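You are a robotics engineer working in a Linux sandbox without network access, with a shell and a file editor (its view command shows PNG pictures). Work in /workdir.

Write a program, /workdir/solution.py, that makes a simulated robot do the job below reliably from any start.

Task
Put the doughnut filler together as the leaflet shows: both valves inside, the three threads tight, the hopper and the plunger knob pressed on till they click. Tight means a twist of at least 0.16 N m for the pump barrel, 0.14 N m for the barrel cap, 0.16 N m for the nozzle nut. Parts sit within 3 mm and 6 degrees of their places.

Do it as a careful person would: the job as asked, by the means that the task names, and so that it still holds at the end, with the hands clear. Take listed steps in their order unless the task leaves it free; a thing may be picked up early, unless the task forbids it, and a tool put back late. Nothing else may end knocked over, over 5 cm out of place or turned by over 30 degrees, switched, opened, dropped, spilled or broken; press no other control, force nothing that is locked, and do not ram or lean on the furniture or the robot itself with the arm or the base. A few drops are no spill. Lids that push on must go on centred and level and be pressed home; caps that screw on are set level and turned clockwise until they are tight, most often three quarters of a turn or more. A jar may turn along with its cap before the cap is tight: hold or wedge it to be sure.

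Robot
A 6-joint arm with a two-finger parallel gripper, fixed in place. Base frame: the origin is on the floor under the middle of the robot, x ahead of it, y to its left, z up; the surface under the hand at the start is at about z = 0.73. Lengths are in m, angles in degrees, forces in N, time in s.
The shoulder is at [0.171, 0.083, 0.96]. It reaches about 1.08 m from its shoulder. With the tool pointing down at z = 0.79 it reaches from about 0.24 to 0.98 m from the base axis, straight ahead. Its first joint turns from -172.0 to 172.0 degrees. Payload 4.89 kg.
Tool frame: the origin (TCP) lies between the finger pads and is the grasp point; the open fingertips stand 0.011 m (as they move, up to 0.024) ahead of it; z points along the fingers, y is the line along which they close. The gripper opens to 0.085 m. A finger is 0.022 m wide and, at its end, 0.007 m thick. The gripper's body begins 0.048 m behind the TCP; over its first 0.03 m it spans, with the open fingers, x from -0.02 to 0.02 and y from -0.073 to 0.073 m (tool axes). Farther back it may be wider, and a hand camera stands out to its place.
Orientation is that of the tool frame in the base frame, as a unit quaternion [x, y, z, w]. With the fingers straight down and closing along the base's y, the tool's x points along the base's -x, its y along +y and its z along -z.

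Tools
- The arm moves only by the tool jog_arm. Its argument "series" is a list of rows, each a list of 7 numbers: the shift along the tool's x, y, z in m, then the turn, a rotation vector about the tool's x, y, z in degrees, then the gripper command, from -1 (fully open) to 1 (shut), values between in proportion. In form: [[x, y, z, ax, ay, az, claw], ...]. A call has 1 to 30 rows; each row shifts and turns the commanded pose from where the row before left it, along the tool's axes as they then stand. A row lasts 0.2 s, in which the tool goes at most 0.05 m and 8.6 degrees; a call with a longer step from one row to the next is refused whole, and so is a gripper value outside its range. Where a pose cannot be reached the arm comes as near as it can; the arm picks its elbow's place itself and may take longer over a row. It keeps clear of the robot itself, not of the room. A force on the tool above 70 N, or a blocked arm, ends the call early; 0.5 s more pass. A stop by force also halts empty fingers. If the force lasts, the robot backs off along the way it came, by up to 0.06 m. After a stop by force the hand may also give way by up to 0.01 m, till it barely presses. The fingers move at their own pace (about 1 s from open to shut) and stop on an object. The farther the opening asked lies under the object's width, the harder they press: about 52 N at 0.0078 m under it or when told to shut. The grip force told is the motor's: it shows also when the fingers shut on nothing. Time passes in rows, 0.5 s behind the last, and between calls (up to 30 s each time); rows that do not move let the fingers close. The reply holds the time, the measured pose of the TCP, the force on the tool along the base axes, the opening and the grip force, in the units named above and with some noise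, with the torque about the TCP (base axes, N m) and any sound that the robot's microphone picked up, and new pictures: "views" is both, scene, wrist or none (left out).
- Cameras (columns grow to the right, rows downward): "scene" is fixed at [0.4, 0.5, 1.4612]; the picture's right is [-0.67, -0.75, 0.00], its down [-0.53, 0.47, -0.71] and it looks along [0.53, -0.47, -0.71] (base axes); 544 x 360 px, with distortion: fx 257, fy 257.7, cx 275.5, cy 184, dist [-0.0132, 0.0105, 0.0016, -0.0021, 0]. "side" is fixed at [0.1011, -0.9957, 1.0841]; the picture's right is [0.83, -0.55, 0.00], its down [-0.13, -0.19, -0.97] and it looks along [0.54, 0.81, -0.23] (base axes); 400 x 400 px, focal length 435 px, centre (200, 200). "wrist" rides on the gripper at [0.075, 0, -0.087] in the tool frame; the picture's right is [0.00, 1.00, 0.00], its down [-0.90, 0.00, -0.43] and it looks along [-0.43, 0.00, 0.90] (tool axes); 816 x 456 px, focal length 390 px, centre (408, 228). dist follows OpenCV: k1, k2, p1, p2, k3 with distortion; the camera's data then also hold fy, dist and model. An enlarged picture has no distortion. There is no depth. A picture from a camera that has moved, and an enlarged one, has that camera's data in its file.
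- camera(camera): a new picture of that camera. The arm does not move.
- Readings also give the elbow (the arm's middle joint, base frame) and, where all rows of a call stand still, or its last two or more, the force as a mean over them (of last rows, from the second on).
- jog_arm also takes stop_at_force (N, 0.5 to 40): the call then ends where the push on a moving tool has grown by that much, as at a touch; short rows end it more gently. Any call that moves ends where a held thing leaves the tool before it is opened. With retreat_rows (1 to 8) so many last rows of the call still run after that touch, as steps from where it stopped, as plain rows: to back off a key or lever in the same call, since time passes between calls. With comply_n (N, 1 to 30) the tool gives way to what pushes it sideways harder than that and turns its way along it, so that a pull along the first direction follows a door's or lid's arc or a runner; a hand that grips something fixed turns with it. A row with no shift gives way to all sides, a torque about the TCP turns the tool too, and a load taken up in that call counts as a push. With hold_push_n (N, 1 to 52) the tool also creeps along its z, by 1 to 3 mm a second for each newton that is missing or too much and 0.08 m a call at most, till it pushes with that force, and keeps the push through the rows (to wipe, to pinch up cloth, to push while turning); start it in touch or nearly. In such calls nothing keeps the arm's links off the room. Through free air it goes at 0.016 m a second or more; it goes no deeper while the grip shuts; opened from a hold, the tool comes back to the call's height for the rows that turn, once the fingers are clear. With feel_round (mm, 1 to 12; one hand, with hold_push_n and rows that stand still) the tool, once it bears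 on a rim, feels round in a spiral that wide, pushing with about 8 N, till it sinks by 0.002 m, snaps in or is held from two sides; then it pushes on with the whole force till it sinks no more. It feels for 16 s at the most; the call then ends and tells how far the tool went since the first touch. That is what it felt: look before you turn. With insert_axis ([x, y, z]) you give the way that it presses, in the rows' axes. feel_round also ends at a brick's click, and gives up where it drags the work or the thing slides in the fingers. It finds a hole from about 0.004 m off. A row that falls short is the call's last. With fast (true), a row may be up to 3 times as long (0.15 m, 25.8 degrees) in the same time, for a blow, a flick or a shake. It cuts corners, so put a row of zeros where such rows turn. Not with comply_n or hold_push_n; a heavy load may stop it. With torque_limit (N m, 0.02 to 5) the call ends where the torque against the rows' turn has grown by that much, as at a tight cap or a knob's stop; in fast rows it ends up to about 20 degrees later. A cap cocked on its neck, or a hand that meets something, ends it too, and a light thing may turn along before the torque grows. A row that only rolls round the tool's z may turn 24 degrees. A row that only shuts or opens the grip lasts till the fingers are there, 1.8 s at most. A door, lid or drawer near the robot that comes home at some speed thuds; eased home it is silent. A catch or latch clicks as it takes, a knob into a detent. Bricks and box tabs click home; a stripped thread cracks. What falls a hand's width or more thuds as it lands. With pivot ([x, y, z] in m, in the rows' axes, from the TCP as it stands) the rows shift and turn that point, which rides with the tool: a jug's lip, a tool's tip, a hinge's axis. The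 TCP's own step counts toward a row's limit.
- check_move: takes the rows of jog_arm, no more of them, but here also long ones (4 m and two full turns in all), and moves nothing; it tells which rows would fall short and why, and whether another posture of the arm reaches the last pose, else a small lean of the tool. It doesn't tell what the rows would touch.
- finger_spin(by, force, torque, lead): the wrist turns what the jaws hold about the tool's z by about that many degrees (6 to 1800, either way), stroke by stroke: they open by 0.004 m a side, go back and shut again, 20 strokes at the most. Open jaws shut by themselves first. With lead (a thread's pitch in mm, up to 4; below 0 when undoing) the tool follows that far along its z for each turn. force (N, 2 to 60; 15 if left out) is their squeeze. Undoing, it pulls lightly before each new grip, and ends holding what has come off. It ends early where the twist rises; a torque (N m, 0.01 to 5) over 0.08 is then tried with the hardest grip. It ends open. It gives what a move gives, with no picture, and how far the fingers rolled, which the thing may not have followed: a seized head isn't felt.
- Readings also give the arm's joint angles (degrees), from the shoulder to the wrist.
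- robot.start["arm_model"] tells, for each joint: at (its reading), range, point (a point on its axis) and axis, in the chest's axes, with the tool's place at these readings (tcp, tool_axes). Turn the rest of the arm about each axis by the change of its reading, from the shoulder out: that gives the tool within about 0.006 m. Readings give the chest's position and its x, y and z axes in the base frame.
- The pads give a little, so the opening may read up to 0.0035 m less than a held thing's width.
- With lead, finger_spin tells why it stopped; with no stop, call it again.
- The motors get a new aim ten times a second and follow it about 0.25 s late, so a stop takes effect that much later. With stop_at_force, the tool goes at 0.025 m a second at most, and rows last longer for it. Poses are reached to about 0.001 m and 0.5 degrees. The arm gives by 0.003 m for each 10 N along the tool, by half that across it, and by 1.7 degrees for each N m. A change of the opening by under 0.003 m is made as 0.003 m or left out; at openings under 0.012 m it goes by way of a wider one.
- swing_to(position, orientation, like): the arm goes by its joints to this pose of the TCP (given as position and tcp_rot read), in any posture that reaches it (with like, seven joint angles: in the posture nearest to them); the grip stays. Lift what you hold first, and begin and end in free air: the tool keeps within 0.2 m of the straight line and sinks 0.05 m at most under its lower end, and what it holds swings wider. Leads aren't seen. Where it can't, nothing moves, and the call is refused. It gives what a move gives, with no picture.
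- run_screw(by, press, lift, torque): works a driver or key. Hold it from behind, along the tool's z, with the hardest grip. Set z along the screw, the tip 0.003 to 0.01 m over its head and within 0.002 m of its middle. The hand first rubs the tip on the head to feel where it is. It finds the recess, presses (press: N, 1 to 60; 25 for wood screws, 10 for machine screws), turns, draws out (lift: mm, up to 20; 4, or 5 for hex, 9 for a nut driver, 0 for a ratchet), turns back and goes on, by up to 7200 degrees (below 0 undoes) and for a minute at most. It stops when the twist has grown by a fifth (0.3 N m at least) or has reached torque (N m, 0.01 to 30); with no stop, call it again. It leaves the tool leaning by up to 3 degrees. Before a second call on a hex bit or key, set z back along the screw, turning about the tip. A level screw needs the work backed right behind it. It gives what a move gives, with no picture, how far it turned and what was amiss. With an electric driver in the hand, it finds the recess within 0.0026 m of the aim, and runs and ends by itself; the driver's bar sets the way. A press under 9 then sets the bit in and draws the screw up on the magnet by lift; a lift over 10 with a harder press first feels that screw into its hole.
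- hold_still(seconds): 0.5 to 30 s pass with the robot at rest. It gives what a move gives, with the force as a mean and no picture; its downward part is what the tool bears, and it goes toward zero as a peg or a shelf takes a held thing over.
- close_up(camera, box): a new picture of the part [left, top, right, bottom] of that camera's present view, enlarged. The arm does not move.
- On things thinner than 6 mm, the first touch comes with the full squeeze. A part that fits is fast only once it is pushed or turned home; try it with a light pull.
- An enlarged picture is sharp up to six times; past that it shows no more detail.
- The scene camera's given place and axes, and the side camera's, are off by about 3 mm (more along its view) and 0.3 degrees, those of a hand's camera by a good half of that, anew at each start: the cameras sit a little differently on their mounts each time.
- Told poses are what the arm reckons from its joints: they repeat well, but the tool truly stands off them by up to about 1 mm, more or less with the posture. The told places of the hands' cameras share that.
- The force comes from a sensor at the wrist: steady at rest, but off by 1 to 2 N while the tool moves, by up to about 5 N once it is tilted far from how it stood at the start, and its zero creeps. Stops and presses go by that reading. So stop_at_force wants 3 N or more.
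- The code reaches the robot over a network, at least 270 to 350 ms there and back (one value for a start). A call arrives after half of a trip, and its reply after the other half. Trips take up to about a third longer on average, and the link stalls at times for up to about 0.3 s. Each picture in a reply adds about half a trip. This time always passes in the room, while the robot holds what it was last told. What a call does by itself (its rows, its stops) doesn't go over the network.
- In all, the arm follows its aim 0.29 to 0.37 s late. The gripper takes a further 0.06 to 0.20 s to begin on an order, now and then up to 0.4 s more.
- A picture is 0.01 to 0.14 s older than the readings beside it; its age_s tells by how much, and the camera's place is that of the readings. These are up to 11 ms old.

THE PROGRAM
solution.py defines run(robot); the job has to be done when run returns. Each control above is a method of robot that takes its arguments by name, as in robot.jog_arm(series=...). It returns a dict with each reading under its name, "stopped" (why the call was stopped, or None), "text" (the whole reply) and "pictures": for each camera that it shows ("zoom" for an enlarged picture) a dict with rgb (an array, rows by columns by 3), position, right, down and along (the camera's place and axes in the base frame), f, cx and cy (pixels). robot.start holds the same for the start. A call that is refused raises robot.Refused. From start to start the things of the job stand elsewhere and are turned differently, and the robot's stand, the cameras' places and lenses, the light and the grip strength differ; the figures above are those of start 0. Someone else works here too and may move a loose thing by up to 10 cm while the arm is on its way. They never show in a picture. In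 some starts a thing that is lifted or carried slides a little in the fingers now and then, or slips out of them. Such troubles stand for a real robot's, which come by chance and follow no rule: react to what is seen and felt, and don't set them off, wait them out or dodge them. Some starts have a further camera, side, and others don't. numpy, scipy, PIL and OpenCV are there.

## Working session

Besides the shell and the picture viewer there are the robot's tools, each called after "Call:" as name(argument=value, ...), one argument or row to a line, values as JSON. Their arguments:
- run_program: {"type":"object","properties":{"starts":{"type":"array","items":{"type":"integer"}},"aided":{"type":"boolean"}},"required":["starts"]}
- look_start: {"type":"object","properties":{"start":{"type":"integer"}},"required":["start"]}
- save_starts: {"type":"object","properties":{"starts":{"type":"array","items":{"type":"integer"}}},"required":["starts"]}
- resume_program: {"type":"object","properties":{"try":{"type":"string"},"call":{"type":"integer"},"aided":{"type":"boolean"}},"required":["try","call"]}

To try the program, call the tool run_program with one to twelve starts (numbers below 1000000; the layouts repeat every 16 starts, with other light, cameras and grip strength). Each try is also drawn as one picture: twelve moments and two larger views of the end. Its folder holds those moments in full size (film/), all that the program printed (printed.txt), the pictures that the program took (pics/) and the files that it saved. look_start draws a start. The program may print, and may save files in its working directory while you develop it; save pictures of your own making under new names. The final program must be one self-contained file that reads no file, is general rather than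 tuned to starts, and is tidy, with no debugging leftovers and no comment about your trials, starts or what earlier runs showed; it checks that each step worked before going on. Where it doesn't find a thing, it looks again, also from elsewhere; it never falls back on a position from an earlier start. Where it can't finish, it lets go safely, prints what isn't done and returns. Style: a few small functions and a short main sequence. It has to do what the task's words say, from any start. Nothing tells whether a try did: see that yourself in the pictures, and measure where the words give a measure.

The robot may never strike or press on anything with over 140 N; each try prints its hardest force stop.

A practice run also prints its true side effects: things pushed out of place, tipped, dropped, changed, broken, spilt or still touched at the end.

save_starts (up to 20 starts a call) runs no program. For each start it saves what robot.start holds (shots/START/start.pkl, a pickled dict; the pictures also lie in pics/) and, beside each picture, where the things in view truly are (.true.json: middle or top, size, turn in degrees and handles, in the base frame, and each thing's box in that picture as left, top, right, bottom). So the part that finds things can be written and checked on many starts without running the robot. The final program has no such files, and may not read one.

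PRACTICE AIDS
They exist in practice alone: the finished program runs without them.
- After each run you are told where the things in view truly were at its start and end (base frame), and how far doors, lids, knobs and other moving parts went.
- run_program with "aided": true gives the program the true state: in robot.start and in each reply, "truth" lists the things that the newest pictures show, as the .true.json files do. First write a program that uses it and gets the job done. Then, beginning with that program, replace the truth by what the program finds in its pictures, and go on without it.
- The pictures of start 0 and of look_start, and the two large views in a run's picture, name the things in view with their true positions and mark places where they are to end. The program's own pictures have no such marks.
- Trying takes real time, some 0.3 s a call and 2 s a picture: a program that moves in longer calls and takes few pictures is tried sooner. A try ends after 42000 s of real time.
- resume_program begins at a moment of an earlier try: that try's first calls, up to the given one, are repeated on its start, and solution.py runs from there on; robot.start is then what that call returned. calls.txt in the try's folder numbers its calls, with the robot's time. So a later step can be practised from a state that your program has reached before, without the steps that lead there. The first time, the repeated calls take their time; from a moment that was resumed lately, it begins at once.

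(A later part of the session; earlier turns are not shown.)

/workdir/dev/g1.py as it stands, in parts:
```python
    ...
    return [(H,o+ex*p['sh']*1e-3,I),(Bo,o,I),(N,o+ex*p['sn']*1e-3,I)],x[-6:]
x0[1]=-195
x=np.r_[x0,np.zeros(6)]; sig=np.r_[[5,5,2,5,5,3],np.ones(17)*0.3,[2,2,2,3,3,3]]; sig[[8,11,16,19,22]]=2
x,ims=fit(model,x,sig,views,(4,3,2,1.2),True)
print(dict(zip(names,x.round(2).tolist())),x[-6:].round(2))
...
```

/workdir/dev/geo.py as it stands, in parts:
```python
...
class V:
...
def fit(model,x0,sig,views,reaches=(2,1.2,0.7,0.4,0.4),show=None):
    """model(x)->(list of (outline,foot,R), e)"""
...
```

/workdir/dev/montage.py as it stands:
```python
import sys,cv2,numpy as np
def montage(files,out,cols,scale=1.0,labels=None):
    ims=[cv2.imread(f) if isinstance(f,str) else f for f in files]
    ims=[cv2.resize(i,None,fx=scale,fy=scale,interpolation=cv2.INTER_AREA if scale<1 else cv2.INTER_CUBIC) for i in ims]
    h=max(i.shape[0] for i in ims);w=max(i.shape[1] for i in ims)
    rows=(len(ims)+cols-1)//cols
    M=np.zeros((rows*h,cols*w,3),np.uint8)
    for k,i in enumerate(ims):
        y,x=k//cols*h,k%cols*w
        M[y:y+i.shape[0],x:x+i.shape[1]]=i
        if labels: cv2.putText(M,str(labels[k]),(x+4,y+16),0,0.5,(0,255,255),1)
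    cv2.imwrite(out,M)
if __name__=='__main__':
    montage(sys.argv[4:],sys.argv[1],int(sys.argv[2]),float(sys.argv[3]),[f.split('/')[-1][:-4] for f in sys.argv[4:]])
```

View /workdir/tmp/a.png

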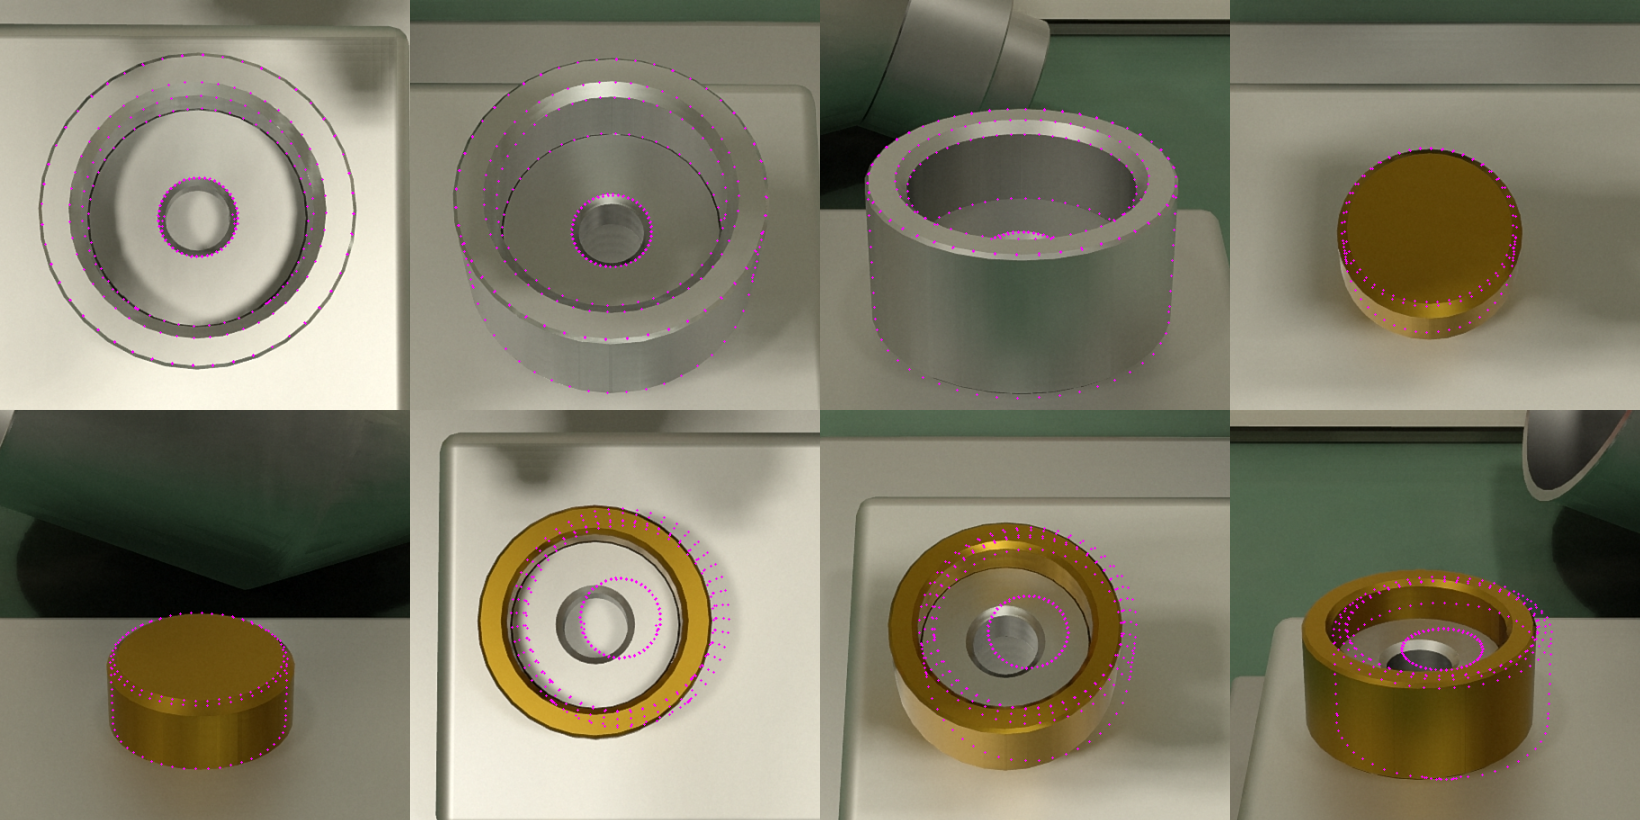

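```bash
cd /workdir; sed -i 's/^x0=\[.*/x0=[577.8,-195,-90,-88,72,40,21,0.6,61,15.5,1.5,49,4.6,1,13,1.2,50,15.8,0.8,55,11.8,1,49.5]/; s/^x0\[1\]=-195/x0[1]=-195.7/; s/(4,3,2,1.2)/(1.5,1,0.6)/' dev/g1.py; time python3 dev/g1.py
```

```text
{'x': 577.65, 'y': -195.87, 'yaw': -89.87, 'sh': -87.91, 'sn': 71.93, 'top': 39.89, 'hR': 20.95, 'hch': 0.35, 'hT': 60.82, 'hr': 15.38, 'hc': 1.56, 'hF': 48.75, 'vr': 4.65, 'vc': 0.78, 'bR': 12.96, 'bc': 1.29, 'bT': 49.73, 'nR': 15.8, 'nch': 0.31, 'nT': 54.87, 'nr': 11.85, 'nc': 0.79, 'nF': 48.87} [-0.84  0.92  0.46  3.42  3.15 -1.71]
{'x': 577.61, 'y': -195.93, 'yaw': -89.87, 'sh': -87.93, 'sn': 71.89, 'top': 40.0, 'hR': 20.98, 'hch': 0.41, 'hT': 60.88, 'hr': 15.39, 'hc': 1.56, 'hF': 48.76, 'vr': 4.65, 'vc': 0.83, 'bR': 12.97, 'bc': 1.36, 'bT': 49.81, 'nR': 15.81, 'nch': 0.28, 'nT': 54.89, 'nr': 11.88, 'nc': 0.78, 'nF': 48.84} [-0.94  0.8   0.49  2.8   3.44 -1.62]
real	0m51.951s
user	0m56.537s
sys	0m0.155s
```

View /workdir/tmp/a.png

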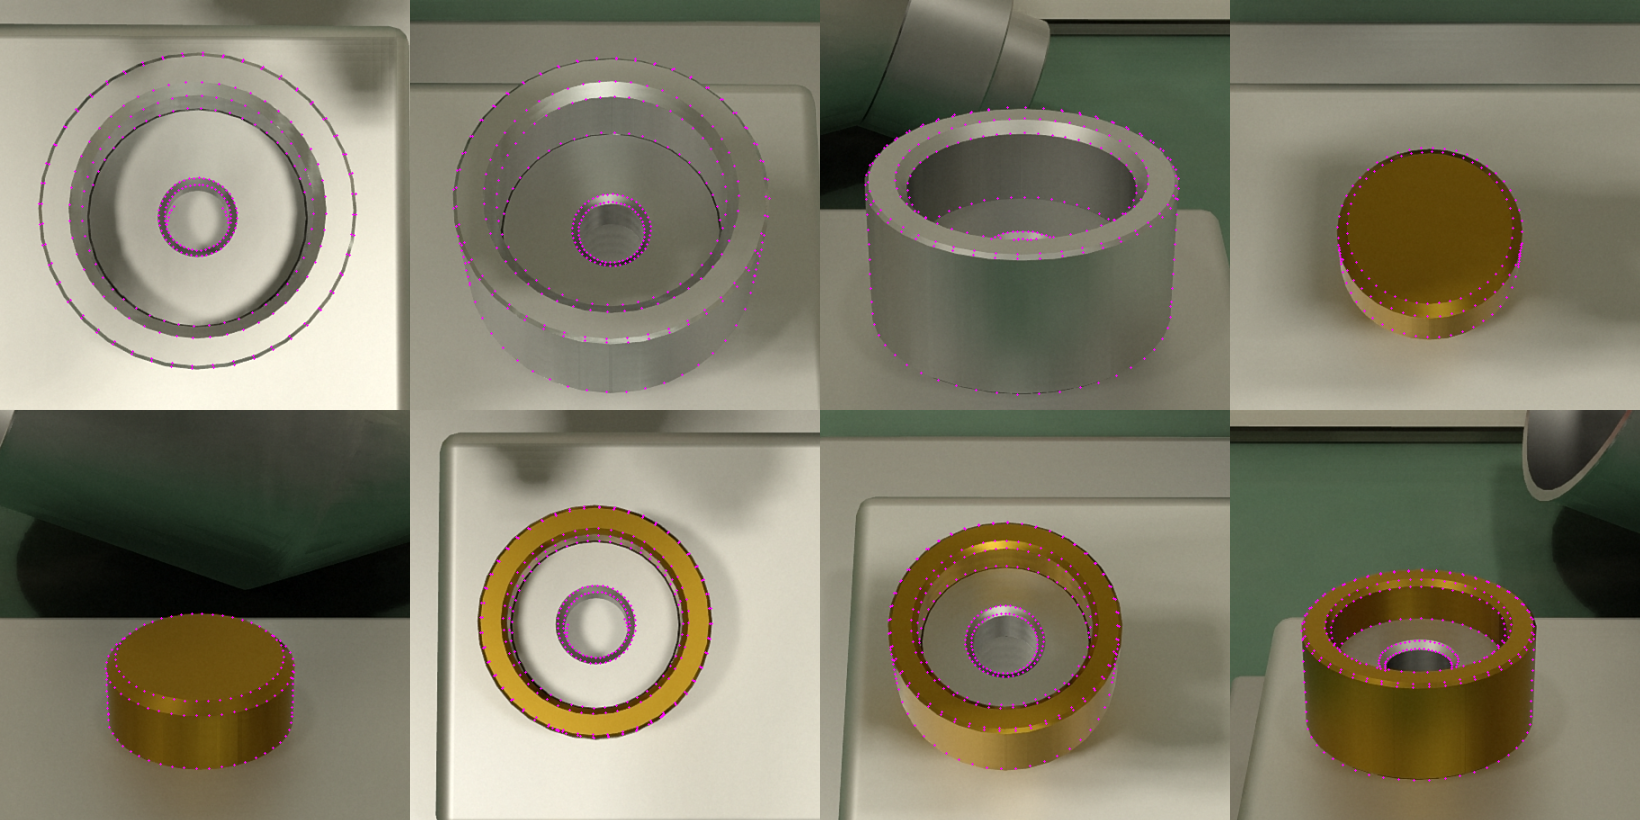

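```bash
cd /workdir
cat > dev/g2.py <<'E'
import sys; sys.path.insert(0,'dev')
from geo import *; from montage import montage
out=pickle.load(open('runs/004_start14/parts.pkl','rb'))
PR={'valve':[(0,0),(3.2,0),(4,.8),(4,7),(11,7),(11,10.5),(6,10.5),(6,33),(4.4,36),(0,36)],
'piston':[(0,0),(13,0),(13,12),(5,12),(5,113),(3.7,115),(0,115)],
'filling nozzle':[(10,0),(16,0),(16,2),(12,2),(12,22),(3.8,32),(3.8,80),(3,84),(2,84),(2,30),(10,21)],
'hopper lid':[(0,0),(42,0),(42,6),(49,6),(49,10),(8,12),(8,20),(12,20),(12,32),(10,34),(0,34)],
'barrel cap':[(19.4,0),(23.6,0),(23.6,11),(23.5,16),(6.4,16),(5.5,15),(5.5,12),(19.4,12)],
'plunger knob':[(5,0),(12,0),(12,14),(20,14),(20,25),(18,27.5),(0,29),(0,12),(5,12)],
'nozzle nut':[(16.4,0),(20.6,0),(20.6,11),(20.4,15.3),(19.7,16),(13.3,16),(12.5,15.2),(12.5,13),(16.4,13)],
'hopper':[(12,0),(15,0),(15,11),(19,11),(19,32),(46,72),(46,131),(44,131),(44,72),(17,33),(12,33)]}
ims=[]
for n,pr in PR.items():
    L=[(t,pic) for t,p,pic in out if t['name']==n]; views=[V(p) for t,p in L]; t=L[0][0]
    pr=np.array(pr,float); foot=np.array([*t['centre'][:2],t['foot_top_z'][0]])
    x,_=fit(lambda x:([(pr*1e-3,foot+x*1e-3,np.eye(3))],np.zeros(6)),np.zeros(3),np.ones(3)*2,views,(2,1.5,1))
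    ru=np.unique(pr[:,0]); zu=np.unique(pr[:,1]); ri=np.searchsorted(ru,pr[:,0]); zi=np.searchsorted(zu,pr[:,1])
    def prof(x): return np.c_[(ru+x[3:3+len(ru)]*(ru>0))[ri],(zu+x[3+len(ru):]*(zu>0)*(zu<zu.max()))[zi]]
    x,im=fit(lambda x:([(prof(x)*1e-3,foot+x[:3]*1e-3,np.eye(3))],np.zeros(6)),np.r_[x,np.zeros(len(ru)+len(zu))],np.r_[np.ones(3),np.ones(len(ru))*0.3,np.ones(len(zu))*.7],views,(1.5,1,0.6,0.4),True)
    print(n,x[:3].round(1),prof(x).round(1).tolist()); ims.append(im[-1])
montage(ims,'tmp/a.png',4,1.0)
E
time python3 dev/g2.py
```

```text
valve [-1.3  0.2 -0.8] [[0.0, 0.0], [2.5, 0.0], [3.7, 1.3], [3.7, 9.0], [10.8, 9.0], [10.8, 12.2], [5.9, 12.2], [5.9, 33.9], [4.4, 36.0], [0.0, 36.0]]
piston [-0.8  0.9 -1.1] [[0.0, 0.0], [12.8, 0.0], [12.8, 13.3], [4.8, 13.3], [4.8, 113.5], [3.7, 115.0], [0.0, 115.0]]
filling nozzle [-0.5  0.8 -0.8] [[10.0, 0.0], [15.7, 0.0], [15.7, 2.7], [12.0, 2.7], [12.0, 23.1], [3.7, 32.1], [3.7, 79.7], [2.8, 84.0], [2.2, 84.0], [2.2, 30.0], [10.0, 21.0]]
hopper lid [-0.7  0.  -1. ] [[0.0, 0.0], [41.4, 0.0], [41.4, 6.7], [48.9, 6.7], [48.9, 10.6], [8.4, 12.6], [8.4, 19.4], [12.1, 19.4], [12.1, 32.8], [11.0, 34.0], [0.0, 34.0]]
barrel cap [-1.2  1.1 -1. ] [[19.4, 0.0], [23.6, 0.0], [23.6, 11.2], [23.5, 16.0], [6.4, 16.0], [5.4, 15.1], [5.4, 12.0], [19.4, 12.0]]
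plunger knob [-1.4  0.2 -1. ] [[5.0, 0.0], [11.7, 0.0], [11.7, 13.7], [19.6, 13.7], [19.6, 25.1], [18.7, 26.4], [0.0, 29.0], [0.0, 12.0], [5.0, 12.0]]
nozzle nut [-0.7  0.2 -1.8] [[16.6, 0.0], [20.6, 0.0], [20.6, 11.3], [20.6, 15.4], [20.4, 16.0], [13.1, 16.0], [12.8, 15.1], [12.8, 12.7], [16.6, 12.7]]
hopper [-0.6  0.3 -1. ] [[11.8, 0.0], [14.6, 0.0], [14.6, 11.7], [19.4, 11.7], [19.4, 32.4], [46.1, 71.8], [46.1, 131.0], [44.4, 131.0], [44.4, 71.8], [17.8, 33.2], [11.8, 33.2]]
real	0m8.089s
user	0m9.163s
sys	0m0.112s
```

View /workdir/tmp/a.png

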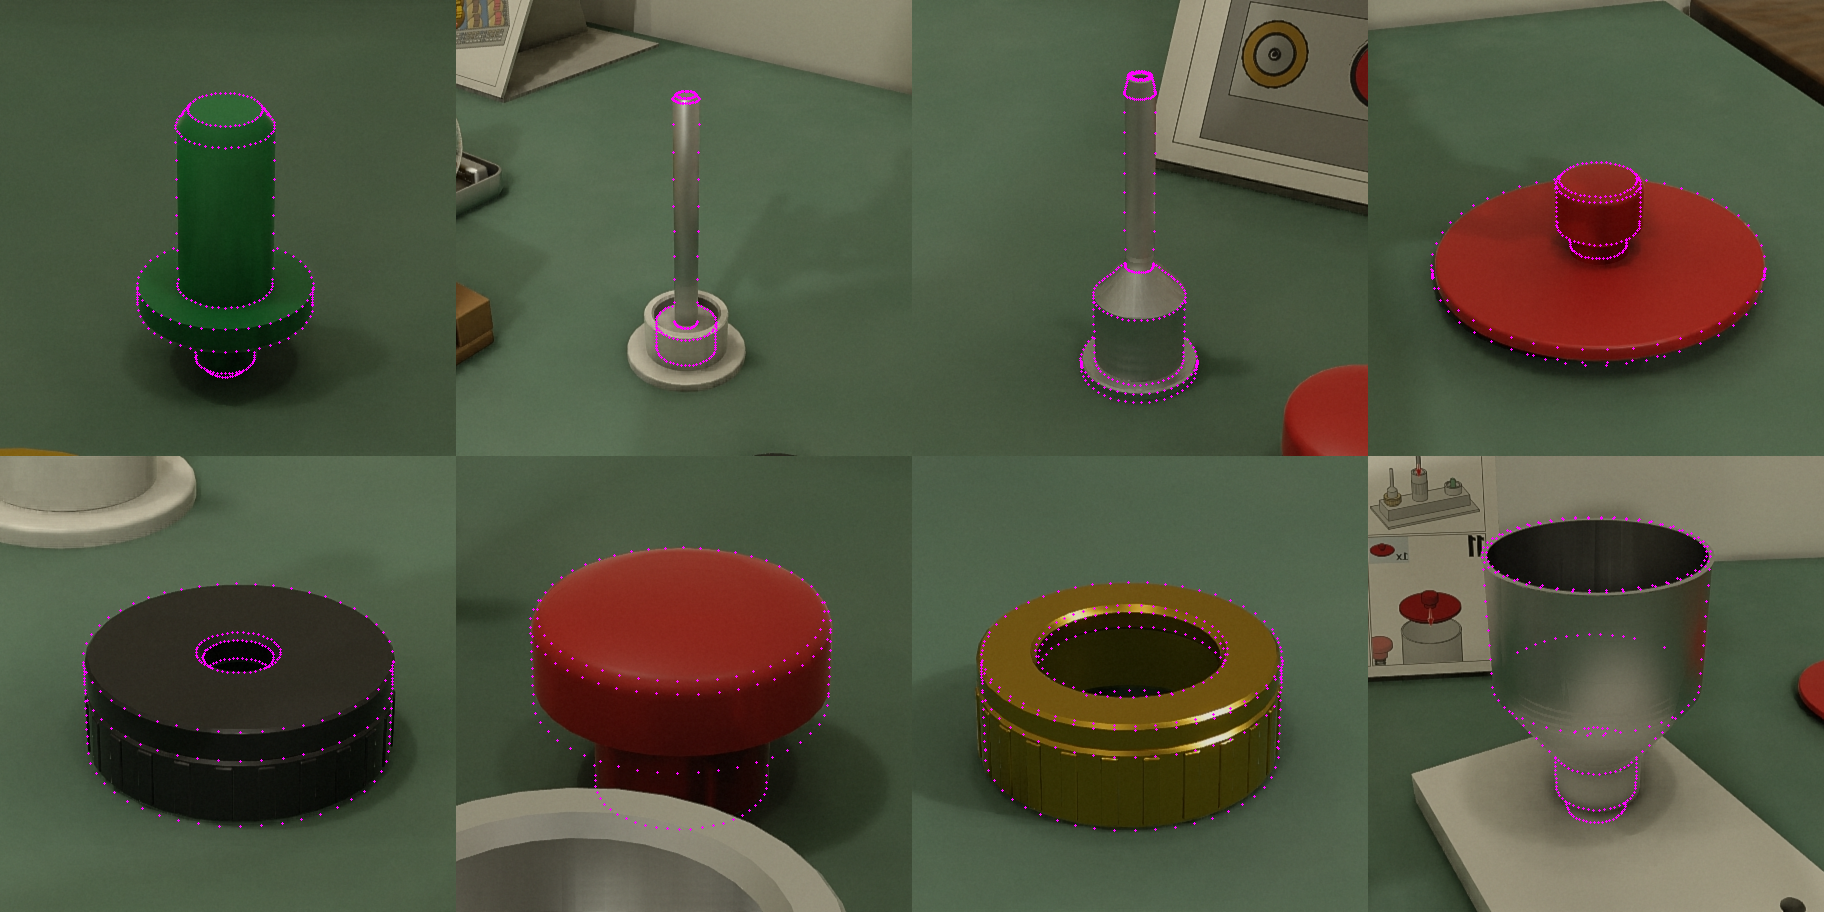

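```bash
cd /workdir; python3 - <<'E'
import sys; sys.path.insert(0,'dev')
from montage import *
import pickle
from lib0 import *
ims=[];L=[]
for i in range(16):
    d=pickle.load(open(f'shots/{i}/start.pkl','rb'))['pictures']
    print(i,d['scene']['position'].round(2),end='; ')
montage([f'shots/{i}/pics/000_side.png' for i in range(16)],'tmp/a.png',6,0.75,range(16))
E
ls runs/005_start5/film
```

```text
0 [0.4  0.5  1.46]; 1 [0.4 0.5 1.3]; 2 [ 0.4  -0.65  1.46]; 3 [0.22 0.5  1.3 ]; 4 [ 0.05 -0.65  1.46]; 5 [0.4  0.5  1.46]; 6 [0.4 0.5 1.3]; 7 [ 0.4  -0.65  1.3 ]; 8 [ 0.05 -0.5   1.46]; 9 [0.4  0.65 1.46]; 10 [ 0.22 -0.5   1.3 ]; 11 [0.22 0.65 1.46]; 12 [0.22 0.5  1.46]; 13 [0.4  0.65 1.46]; 14 [0.22 0.5  1.3 ]; 15 [ 0.22 -0.65  1.46]; 00_0s.png
01_17s.png
02_29s.png
03_47s.png
04_57s.png
05_75s.png
06_87s.png
07_103s.png
08_117s.png
09_137s.png
10_155s.png
11_176s.png
```

View /workdir/tmp/a.png

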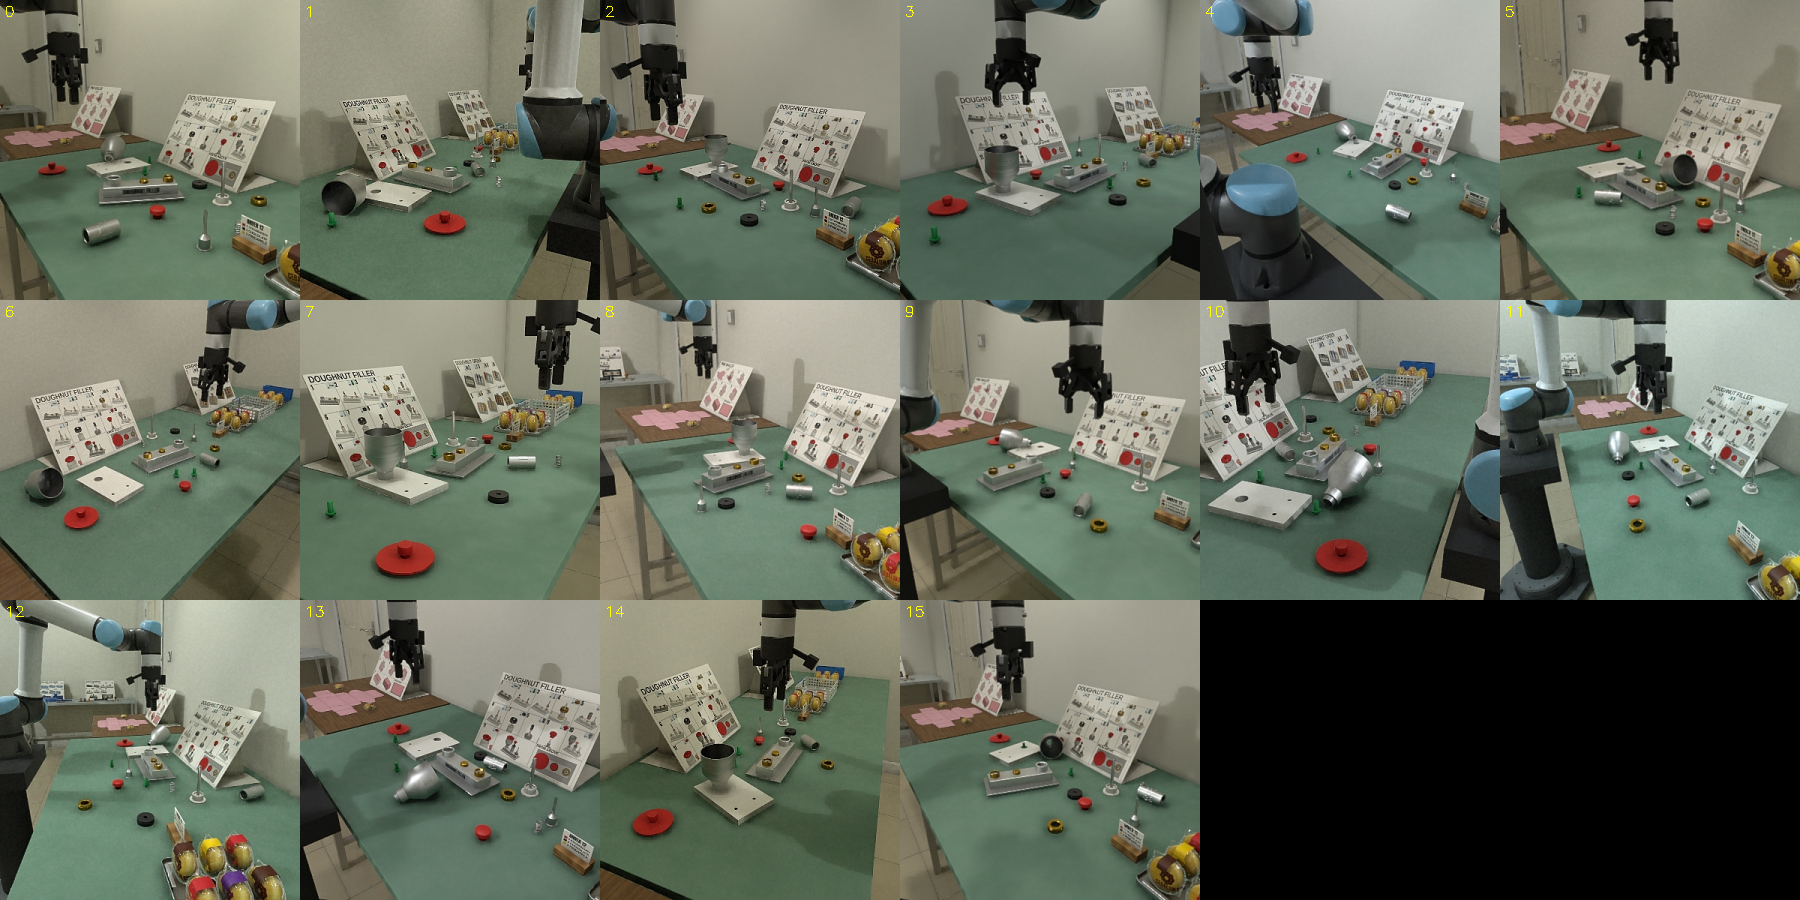

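View /workdir/runs/005_start5/film.png

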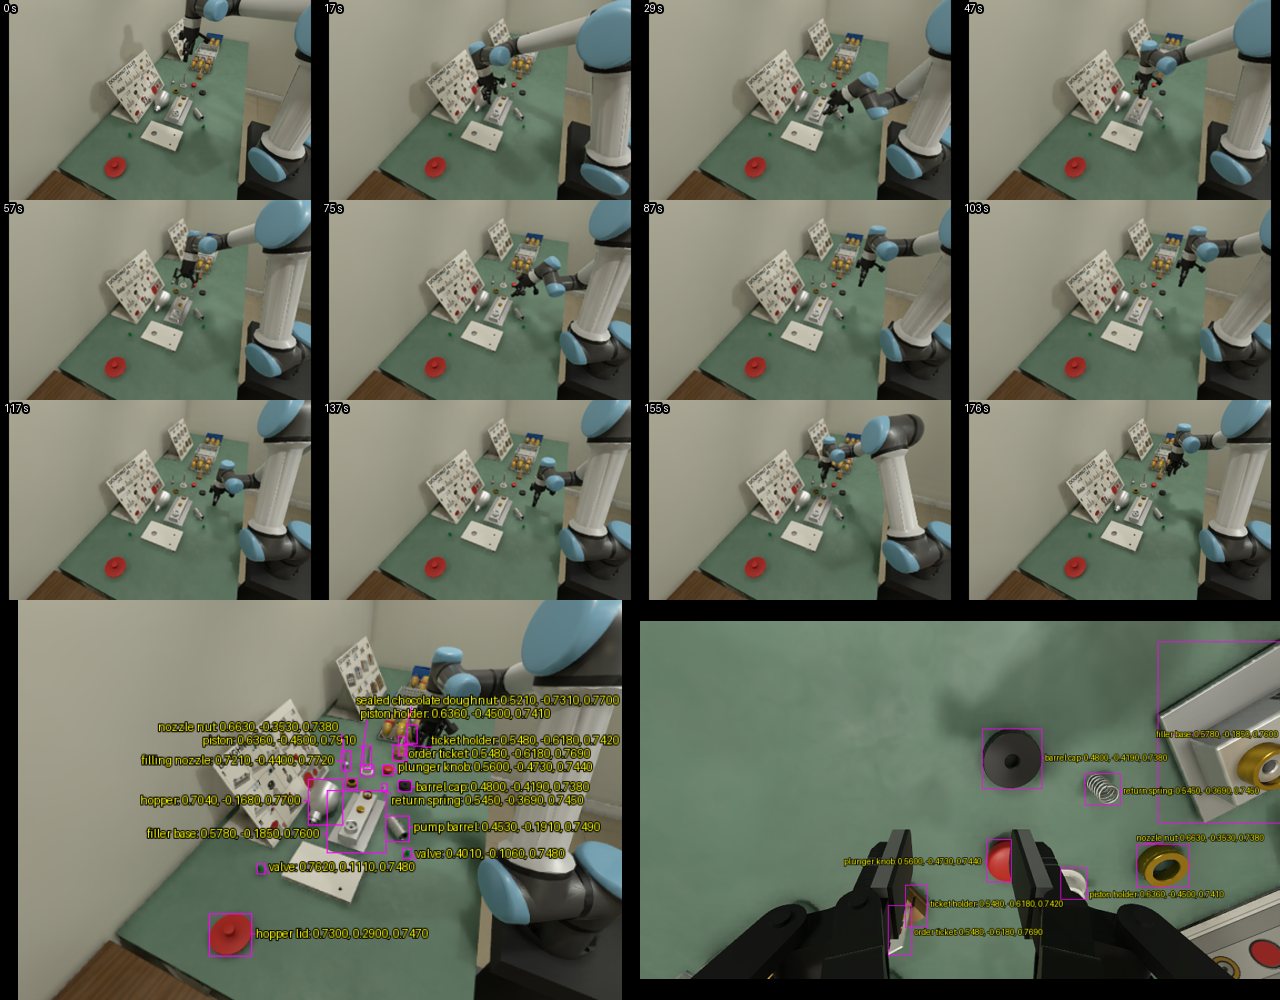

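```bash
cd /workdir; mkdir -p src
cat > src/00_geometry.py <<'E'
"""Puts the doughnut filler together, finding and checking every part with the wrist camera."""
import cv2
import numpy as np
from scipy.spatial.transform import Rotation

MM = 1e-3
UP = np.array([0.0, 0.0, 1.0])
BENCH = 0.73


class Trouble(Exception):
    """A step did not work."""


# ---------------------------------------------------------------- frames (4 x 4 matrices)

def unit(v):
    return v / (np.linalg.norm(v, axis=-1, keepdims=True) + 1e-12)


def frame(place=(0, 0, 0), turn=(0, 0, 0)):
    """A shift in metres after a turn, given as a rotation vector in degrees."""
    T = np.eye(4)
    T[:3, :3] = Rotation.from_rotvec(np.array(turn, float), degrees=True).as_matrix()
    T[:3, 3] = place
    return T


def about(point, turn):
    return frame(point, turn) @ frame(-np.asarray(point))


def raised(T, height):
    return frame(UP * height) @ T


def apply(T, points):
    return points @ T[:3, :3].T + T[:3, 3]


def inverse(T):
    return np.linalg.inv(T)


def turn_of(T):
    return Rotation.from_matrix(T[:3, :3]).as_rotvec(degrees=True)


def bearing(v):
    return np.degrees(np.arctan2(v[1], v[0]))


def wrap(angle):
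    return (angle + 180) % 360 - 180


def angle_between(a, b):
    return np.degrees(np.arccos(np.clip(unit(a) @ unit(b), -1, 1)))


def tool_at(place, yaw, lean=0):
    """Fingers down and the camera behind them as seen along yaw; lean swings the fingers ahead."""
    return frame(place, (0, 0, yaw)) @ frame(turn=(0, 180 - lean, 0))


def between(A, B, step, angle):
    """Evenly spaced poses from just after A up to B."""
    shift, turn = B[:3, 3] - A[:3, 3], turn_of(inverse(A) @ B)
    n = max(1, int(np.ceil(max(np.linalg.norm(shift) / step, np.linalg.norm(turn) / angle) - 1e-6)))
    return [frame(shift * k / n) @ A @ frame(turn=turn * k / n) for k in range(1, n + 1)]


# ---------------------------------------------------------------- solids (given in mm)

class Lathe:
    """A body of revolution about z; its outline lists (radius, height) corners."""

    def __init__(self, outline, x=0):
        self.outline = np.array(outline) * MM
        self.origin = np.array([x * MM, 0, 0])
        self.sides = list(zip(self.outline, np.roll(self.outline, -1, 0)))
        section = np.zeros((1500, 600), np.uint8)
        self.section = cv2.erode(cv2.fillPoly(section, [np.int32(self.outline * 1e4 + (0, 10))], 1), np.ones((3, 3)))

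    def ring(self, r, z, angles):
        return np.stack(np.broadcast_arrays(r * np.cos(angles), r * np.sin(angles), z), -1) + self.origin

    def contains(self, points):
        p = (points - self.origin) * 1e4
        row, column = np.clip(p[..., 2] + 10, 0, 1499), np.minimum(np.hypot(p[..., 0], p[..., 1]), 599)
        return self.section[row.astype(int), column.astype(int)] > 0

    def skin(self, gap):
        return np.vstack([self.ring(r, z, np.linspace(0, 2 * np.pi, int(2 * np.pi * r / gap) + 2))
                          for a, b in self.sides for r, z in np.linspace(a, b, int(np.hypot(*(b - a)) / gap) + 2)])

    def edges(self, eye, gap):
        """Points and tangents of the corner circles and of the outline lines seen from the eye."""
        eye = eye - self.origin
        for (r, z), (r2, z2) in self.sides:
            if r > 0:
                angles = np.linspace(0, 2 * np.pi, max(12, int(2 * np.pi * r / gap)), endpoint=False)
                yield self.ring(r, z, angles), self.ring(1, 0, angles + np.pi / 2) - self.origin
            if r > 0 and abs(z2 - z) > 2 * MM:
                cosine = (r + (r2 - r) * (eye[2] - z) / (z2 - z)) / np.hypot(*eye[:2])
                for side in (-1, 1) if abs(cosine) < 1 else ():
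                    angle = np.arctan2(eye[1], eye[0]) + side * np.arccos(cosine)
                    yield line(self.ring(r, z, angle), self.ring(r2, z2, angle), gap)


class Box:
    def __init__(self, x, y, z):
        self.low, self.high = np.sort([x, y, z]).T * MM
        self.corners = np.array([(a, b, c) for a in x for b in y for c in z]) * MM

    def contains(self, points):
        return ((points > self.low + 1e-4) & (points < self.high - 1e-4)).all(-1)

    def skin(self, gap):
        axes = [np.linspace(a, b, int((b - a) / gap) + 2) for a, b in zip(self.low, self.high)]
        points = np.stack(np.meshgrid(*axes), -1).reshape(-1, 3)
        return points[~self.contains(points)]

    def edges(self, eye, gap):
        return [line(self.corners[i], self.corners[i + bit], gap) for i in range(8) for bit in (1, 2, 4) if not i & bit]


def line(a, b, gap):
    n = int(np.linalg.norm(b - a) / gap) + 2
    return a + np.outer((np.arange(n) + 0.5) / n, b - a), np.tile(unit(b - a), (n, 1))


def hand_solids(opening):
    """The gripper with its camera, in the tool frame."""
    half, tip = opening / MM / 2, fingertip(opening) / MM
    solids = [Box((-20, 20), (-55 - 0.45 * half, 55 + 0.45 * half), (-95, -48)), Box((-40, 40), (-40, 40), (-200, -95)),
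              Box((-56, -30), (-15, 15), (-120, -78)), Box((38, 102), (-16, 16), (-125, -78))]
    for side in (-1, 1):
        solids += [Box((-11, 11), (side * half, side * (half + 7.5)), (tip - 38, tip)),
                   Box((-11, 11), (side * (half + 7), side * (half + 13)), (tip - 38, tip - 6)),
                   Box((-20, 20), (side * half, side * (half + 32)), (-48, tip - 34))]
    return solids


def fingertip(opening):
    """How far the fingertips stand ahead of the TCP."""
    return np.sqrt(0.057 ** 2 - (opening / 2 - 0.005) ** 2) - 0.0325
E
cat > dev/e4.py <<'E'
import pickle
class A:
    def __init__(s,robot):
        s.r=robot; s.take(robot.start); s.aim=tool_at(s.T[:3,3],0); s.claw=-1
    def take(s,rep):
        s.rep=rep; s.T=frame(rep['position'],Rotation.from_quat(rep['tcp_rot']).as_rotvec(degrees=True))
    def go(s,*poses,step=0.045,**kw):
        rows=[]
        for P in poses:
            for Q in between(s.aim,P,step,8):
                D=inverse(s.aim)@Q; rows.append([*map(float,D[:3,3]),*map(float,turn_of(D)),s.claw]); s.aim=Q
        for i in range(0,len(rows),30): s.take(s.r.jog_arm(series=rows[i:i+30],**kw))
    def err(s,tag=''):
        print(tag,((s.T[:3,3]-s.aim[:3,3])*1e3).round(1),turn_of(s.T@inverse(s.aim)).round(2),s.rep['stopped'] or '')
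def polar(r,az,z): return np.array([0.06+r*np.cos(np.radians(az)),r*np.sin(np.radians(az)),z])
def run(robot):
    a=A(robot); out=[]; T={}
    for r,az,lean in [(0.33,-42,0),(0.33,0,0),(0.33,42,0),(0.62,48,-15),(0.62,24,-15),(0.62,0,-15),(0.62,-24,-15),(0.62,-48,-15)]:
        a.go(tool_at(polar(r,az,1.1),az,lean)); a.err()
        rep=robot.camera(camera='wrist')
        out.append((a.T,rep['pictures']['wrist']))
        for t in rep.get('truth',[]): T[(t['name'],tuple(t['centre']))]=t
    for t in robot.start['truth']: T[(t['name'],tuple(t['centre']))]=t
    pickle.dump((out,list(T.values())),open('survey.pkl','wb'))
    if abs(robot.start['position'][0]-0.3806)<0.002:
        rng=np.random.default_rng(0); P=tool_at([0.55,-0.1,0.95],20); a.go(P)
        for d in (0.05,0.02,0.005,0.002):
          for k in range(4):
            a.go(frame(unit(rng.normal(size=3))*d)@P); a.go(P); a.err(d)
        a.go(P); a.err('again')
        for k in range(5): a.go(raised(a.aim,-0.004),step=0.001); a.err('down')
        for k in range(3):
            a.go(frame([0.05,0.02,0])@P)
            a.take(robot.swing_to(position=P[:3,3].tolist(),orientation=Rotation.from_matrix(P[:3,:3]).as_quat().tolist())); a.aim=P; a.err('swing')
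        a.go(tool_at([0.45,-0.1,1.1],0),tool_at([0.45,-0.1,1.1],90),tool_at([0.45,-0.1,1.1],90,88),views='wrist')
E
cat src/00_geometry.py dev/e4.py > solution.py
```

```text
(no output)
```

Call:
run_program(
  starts=[0,17,18,19],
  aided=true,
)

```text
start 0: the program ran to its end; ended at 94 s after 62 calls; force stops 0; side effects: none; picture: runs/006_start0/film.png
truly, at the start (base frame, m): filler base middle [0.576, -0.226, 0.76], turned -24.0 degrees; valve middle [0.779, 0.03, 0.748], turned 116.0 degrees; valve middle [0.687, -0.079, 0.748], turned 26.0 degrees; piston middle [0.734, -0.4, 0.791], turned -105.0 degrees; return spring middle [0.634, -0.546, 0.745], turned -73.0 degrees; filling nozzle middle [0.531, -0.548, 0.772], turned -78.0 degrees; hopper lid middle [0.434, 0.149, 0.747], turned -16.0 degrees; pump barrel middle [0.371, -0.397, 0.749], turned -177.0 degrees; barrel cap middle [0.768, -0.27, 0.738], turned 102.0 degrees; plunger knob middle [0.532, -0.378, 0.744], turned 149.0 degrees; nozzle nut middle [0.812, -0.461, 0.738], turned -2.0 degrees; hopper middle [0.666, 0.129, 0.776], turned 142.0 degrees
truly, at the end (base frame, m): filler base middle [0.576, -0.226, 0.76], turned -24.0 degrees; valve middle [0.779, 0.03, 0.748], turned 116.0 degrees; valve middle [0.687, -0.079, 0.748], turned 26.0 degrees; piston middle [0.734, -0.4, 0.791], turned -105.0 degrees; return spring middle [0.634, -0.546, 0.745], turned -73.0 degrees; filling nozzle middle [0.531, -0.548, 0.772], turned -78.0 degrees; hopper lid middle [0.434, 0.149, 0.747], turned -16.0 degrees; pump barrel middle [0.371, -0.397, 0.749], turned -177.0 degrees; barrel cap middle [0.768, -0.27, 0.738], turned 102.0 degrees; plunger knob middle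 [0.532, -0.378, 0.744], turned 149.0 degrees; nozzle nut middle [0.812, -0.461, 0.738], turned -2.0 degrees; hopper middle [0.666, 0.129, 0.776], turned 142.0 degrees; draining board middle [0.648, 0.04, 0.739], turned -90.0 degrees
 [-0.4  0.2 -0.5] [-0.36  0.02  0.06] 
 [ 0.1  0.1 -0.8] [-0.11  0.34 -0.11] 
 [-0.1 -0.4 -0.6] [-0.04  0.11 -0.06] 
 [ 0.3 -0.4 -1.7] [-0.03  0.08 -0.04] 
 [ 0.  -1.2 -1.5] [ 0.01  0.5  -0.16] 
 [ 0.2 -1.4 -2. ] [0.24 0.4  0.08] 
 [ 0.1 -1.5 -1.3] [ 0.22 -0.01 -0.01] 
 [-0.1 -1.4 -1.5] [0.04 0.07 0.15] 
0.05 [-0.8 -1.2 -1. ] [0.11 0.02 0.04] 
0.05 [-0.3 -1.6 -1. ] [-0.    0.    0.04] 
0.05 [-0.6 -1.4 -1.6] [ 0.15 -0.21  0.04] 
0.05 [ 0.3 -1.  -1.1] [-0.02  0.11  0.04] 
0.02 [-0.5 -1.1 -1.2] [0.11 0.02 0.04] 
0.02 [-0.4 -1.2 -1.1] [-0.    0.    0.04] 
0.02 [-0.5 -1.2 -1.2] [ 0.13 -0.09  0.04] 
0.02 [-0.1 -1.7 -0.8] [ 0.02 -0.11  0.04] 
0.005 [-0.4 -1.2 -1.5] [ 0.13 -0.09  0.04] 
0.005 [-0.1 -1.3 -1.3] [0.11 0.02 0.04] 
0.005 [ 0.  -1.1 -0.9] [0.11 0.02 0.04] 
0.005 [-0.1 -1.2 -0.9] [ 0.13 -0.09  0.04] 
0.002 [ 0. -1. -1.] [ 0.13 -0.09  0.04] 
0.002 [-0.5 -0.8 -1.3] [ 0.13 -0.09  0.04] 
0.002 [-0.4 -1.2 -0.9] [ 0.13 -0.09  0.04] 
0.002 [-0.3 -1.3 -0.9] [ 0.13 -0.09  0.04] 
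again [-0.3 -1.2 -0.9] [ 0.13 -0.09  0.04] 
down [-0.4 -1.2 -1.2] [0.11 0.02 0.04] 
down [-0.5 -1.  -1.2] [0.11 0.02 0.04] 
down [-0.2 -1.2 -1.5] [ 0.13 -0.09  0.04] 
down [-0.4 -1.1 -1.4] [0.11 0.02 0.04] 
down [-0.2 -1.2 -1.2] [0.11 0.02 0.04] 
swing [-0.1 -0.2 -0.5] [ 0.13 -0.09  0.04] 
swing [ 0.  -0.2 -0.2] [ 0.15 -0.21  0.04] 
swing [ 0.  -0.3 -0.3] [ 0.15 -0.21  0.04]

start 17: the program ran to its end; ended at 23 s after 16 calls; force stops 0; side effects: none; picture: runs/006_start17/film.png
truly, at the start (base frame, m): filler base middle [0.589, -0.117, 0.76], turned -6.0 degrees; valve middle [0.558, -0.23, 0.748], turned -6.0 degrees; valve middle [0.621, 0.262, 0.748], turned 168.0 degrees; piston middle [0.598, -0.507, 0.791], turned -80.0 degrees; return spring middle [0.382, -0.195, 0.745], turned 36.0 degrees; filling nozzle middle [0.479, -0.391, 0.772], turned 97.0 degrees; hopper lid middle [0.395, 0.13, 0.747], turned -122.0 degrees; pump barrel middle [0.491, -0.276, 0.749], turned -53.0 degrees; barrel cap middle [0.569, -0.369, 0.738], turned 145.0 degrees; plunger knob middle [0.627, -0.587, 0.744], turned -139.0 degrees; nozzle nut middle [0.501, -0.48, 0.738], turned -124.0 degrees; hopper middle [0.678, 0.147, 0.776], turned -160.0 degrees; order ticket middle [0.548, -0.618, 0.769], turned -90.0 degrees; ticket holder middle [0.548, -0.618, 0.742], turned -90.0 degrees; piston holder middle [0.598, -0.507, 0.741], turned -80.0 degrees; sealed chocolate doughnut middle [0.521, -0.731, 0.77], turned -90.0 degrees
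truly, at the end (base frame, m): filler base middle [0.589, -0.117, 0.76], turned -6.0 degrees; valve middle [0.558, -0.23, 0.748], turned -6.0 degrees; valve middle [0.621, 0.262, 0.748], turned 168.0 degrees; piston middle [0.598, -0.507, 0.791], turned -80.0 degrees; return spring middle [0.382, -0.195, 0.745], turned 36.0 degrees; filling nozzle middle [0.479, -0.391, 0.772], turned 97.0 degrees; hopper lid middle [0.395, 0.13, 0.747], turned -122.0 degrees; pump barrel middle [0.491, -0.276, 0.749], turned -53.0 degrees; barrel cap middle [0.569, -0.369, 0.738], turned 145.0 degrees; plunger knob middle [0.627, -0.587, 0.744], turned -139.0 degrees; nozzle nut middle [0.501, -0.48, 0.738], turned -124.0 degrees; hopper middle [0.678, 0.147, 0.776], turned -160.0 degrees; order ticket middle [0.548, -0.618, 0.769], turned -90.0 degrees; piston holder middle [0.598, -0.507, 0.741], turned -80.0 degrees; ticket holder middle [0.548, -0.618, 0.742], turned -90.0 degrees; sealed chocolate doughnut middle [0.521, -0.731, 0.77], turned -90.0 degrees
 [-0.2  0.2 -0.7] [-0.04 -0.11 -0.09] 
 [ 0.5 -0.2 -0.6] [ 0.    0.11 -0.34] 
 [ 0.5 -0.  -0.7] [-0.47 -0.06 -0.06] 
 [ 1.1 -0.4 -0.6] [ 0.08  0.12 -0.06] 
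 [ 1.6 -1.5 -0.5] [ 0.33  0.1  -0.18] 
 [ 1.1 -1.7 -1.2] [ 0.24 -0.07  0.08] 
 [ 0.7 -1.7 -0.9] [ 0.17 -0.23 -0.01] 
 [ 0.  -1.7 -1.4] [ 0.21  0.03 -0.39]

start 18: the program ran to its end; ended at 24 s after 16 calls; force stops 0; side effects: none; picture: runs/006_start18/film.png
truly, at the start (base frame, m): filler base middle [0.579, -0.228, 0.76], turned -90.0 degrees; valve middle [0.392, 0.01, 0.748], turned 29.0 degrees; valve middle [0.349, -0.272, 0.748], turned -141.0 degrees; piston middle [0.604, -0.472, 0.791], turned -114.0 degrees; return spring middle [0.536, -0.427, 0.745], turned -17.0 degrees; filling nozzle middle [0.624, -0.548, 0.772], turned 135.0 degrees; hopper lid middle [0.417, 0.131, 0.747], turned -74.0 degrees; pump barrel middle [0.712, -0.604, 0.749], turned 18.0 degrees; barrel cap middle [0.452, -0.468, 0.738], turned 174.0 degrees; plunger knob middle [0.681, -0.344, 0.744], turned -8.0 degrees; nozzle nut middle [0.408, -0.337, 0.738], turned 144.0 degrees; hopper middle [0.648, -0.005, 0.802], turned -86.0 degrees; draining board middle [0.604, -0.021, 0.739], turned -86.0 degrees; leaflet middle [0.855, -0.301, 0.863], turned -93.0 degrees; piston holder middle [0.604, -0.472, 0.741], turned -114.0 degrees
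truly, at the end (base frame, m): filler base middle [0.579, -0.228, 0.76], turned -90.0 degrees; valve middle [0.392, 0.01, 0.748], turned 29.0 degrees; valve middle [0.349, -0.272, 0.748], turned -141.0 degrees; piston middle [0.604, -0.472, 0.791], turned -114.0 degrees; return spring middle [0.536, -0.427, 0.745], turned -17.0 degrees; filling nozzle middle [0.624, -0.548, 0.772], turned 135.0 degrees; hopper lid middle [0.417, 0.131, 0.747], turned -74.0 degrees; pump barrel middle [0.712, -0.604, 0.749], turned 18.0 degrees; barrel cap middle [0.452, -0.468, 0.738], turned 174.0 degrees; plunger knob middle [0.681, -0.344, 0.744], turned -8.0 degrees; nozzle nut middle [0.408, -0.337, 0.738], turned 144.0 degrees; hopper middle [0.648, -0.005, 0.802], turned -86.0 degrees; piston holder middle [0.604, -0.472, 0.741], turned -114.0 degrees; order ticket middle [0.548, -0.668, 0.769], turned -90.0 degrees; ticket holder middle [0.548, -0.668, 0.742], turned -90.0 degrees
 [0.6 0.  0.6] [ 0.07 -0.15 -0.09] 
 [-0.6 -0.1  0.4] [-0.34  0.   -0.11] 
 [-0.3 -0.8  0.3] [-0.26  0.02  0.2 ] 
 [-0.6 -0.  -0.4] [-0.24 -0.    0.03] 
 [ 0.4 -1.   0.1] [ 0.23  0.08 -0.05] 
 [-0.4  0.   0.5] [ 0.24 -0.07  0.08] 
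 [ 0.2 -0.1 -0.4] [ 0.37 -0.04  0.31] 
 [ 0.9 -1.2 -0.1] [-0.   -0.03  0.14]

start 19: the program ran to its end; ended at 23 s after 16 calls; force stops 0; side effects: none; picture: runs/006_start19/film.png
truly, at the start (base frame, m): filler base middle [0.571, -0.112, 0.76], turned -87.0 degrees; valve middle [0.53, 0.404, 0.748], turned 141.0 degrees; valve middle [0.459, -0.108, 0.748], turned 112.0 degrees; piston middle [0.641, -0.298, 0.791], turned -107.0 degrees; return spring middle [0.535, -0.311, 0.745], turned 46.0 degrees; filling nozzle middle [0.783, -0.35, 0.772], turned -167.0 degrees; hopper lid middle [0.666, 0.305, 0.747], turned -106.0 degrees; pump barrel middle [0.508, -0.421, 0.749], turned 149.0 degrees; barrel cap middle [0.387, -0.039, 0.738], turned 39.0 degrees; plunger knob middle [0.687, -0.017, 0.744], turned 180.0 degrees; nozzle nut middle [0.408, -0.213, 0.738], turned -92.0 degrees; hopper middle [0.636, 0.155, 0.802], turned -82.0 degrees; draining board middle [0.593, 0.136, 0.739], turned -82.0 degrees
truly, at the end (base frame, m): filler base middle [0.571, -0.112, 0.76], turned -87.0 degrees; valve middle [0.53, 0.404, 0.748], turned 141.0 degrees; valve middle [0.459, -0.108, 0.748], turned 112.0 degrees; piston middle [0.641, -0.298, 0.791], turned -107.0 degrees; return spring middle [0.535, -0.311, 0.745], turned 46.0 degrees; filling nozzle middle [0.783, -0.35, 0.772], turned -167.0 degrees; hopper lid middle [0.666, 0.305, 0.747], turned -106.0 degrees; pump barrel middle [0.508, -0.421, 0.749], turned 149.0 degrees; barrel cap middle [0.387, -0.039, 0.738], turned 39.0 degrees; plunger knob middle [0.687, -0.017, 0.744], turned 180.0 degrees; nozzle nut middle [0.408, -0.213, 0.738], turned -92.0 degrees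; hopper middle [0.636, 0.155, 0.802], turned -82.0 degrees; order ticket middle [0.548, -0.518, 0.769], turned -90.0 degrees; ticket holder middle [0.548, -0.518, 0.742], turned -90.0 degrees; sealed chocolate doughnut middle [0.521, -0.631, 0.77], turned -90.0 degrees; sealed pineapple doughnut middle [0.578, -0.631, 0.77], turned -90.0 degrees
 [ 0.7 -0.4 -0.3] [0.26 0.02 0.27] 
 [-0.1  0.4 -0.1] [-0.23  0.11  0.11] 
 [ 0.1 -0.4 -0.8] [-0.19  0.17  0.2 ] 
 [ 0.4 -0.  -0.8] [ 0.06 -0.13 -0.03] 
 [ 0.4 -0.5 -0.5] [ 0.34  0.11 -0.07] 
 [ 0.7  0.6 -0.5] [0.16 0.06 0.33] 
 [ 0.8 -0.8 -1. ] [ 0.23 -0.01  0.1 ] 
 [ 0.1 -1.  -1.8] [0.15 0.03 0.14]
```

```bash
cd /workdir; python3 - <<'E'
import sys; sys.path.insert(0,'dev')
from montage import *
import pickle,glob
o,T=pickle.load(open('runs/006_start0/survey.pkl','rb'))
ims=[p['rgb'][...,::-1].copy() for _,p in o]+[cv2.imread(sorted(glob.glob('runs/006_start0/pics/*wrist.png'))[-1])]
montage(ims,'tmp/a.png',3,0.7)
E
```

```text
(no output)
```

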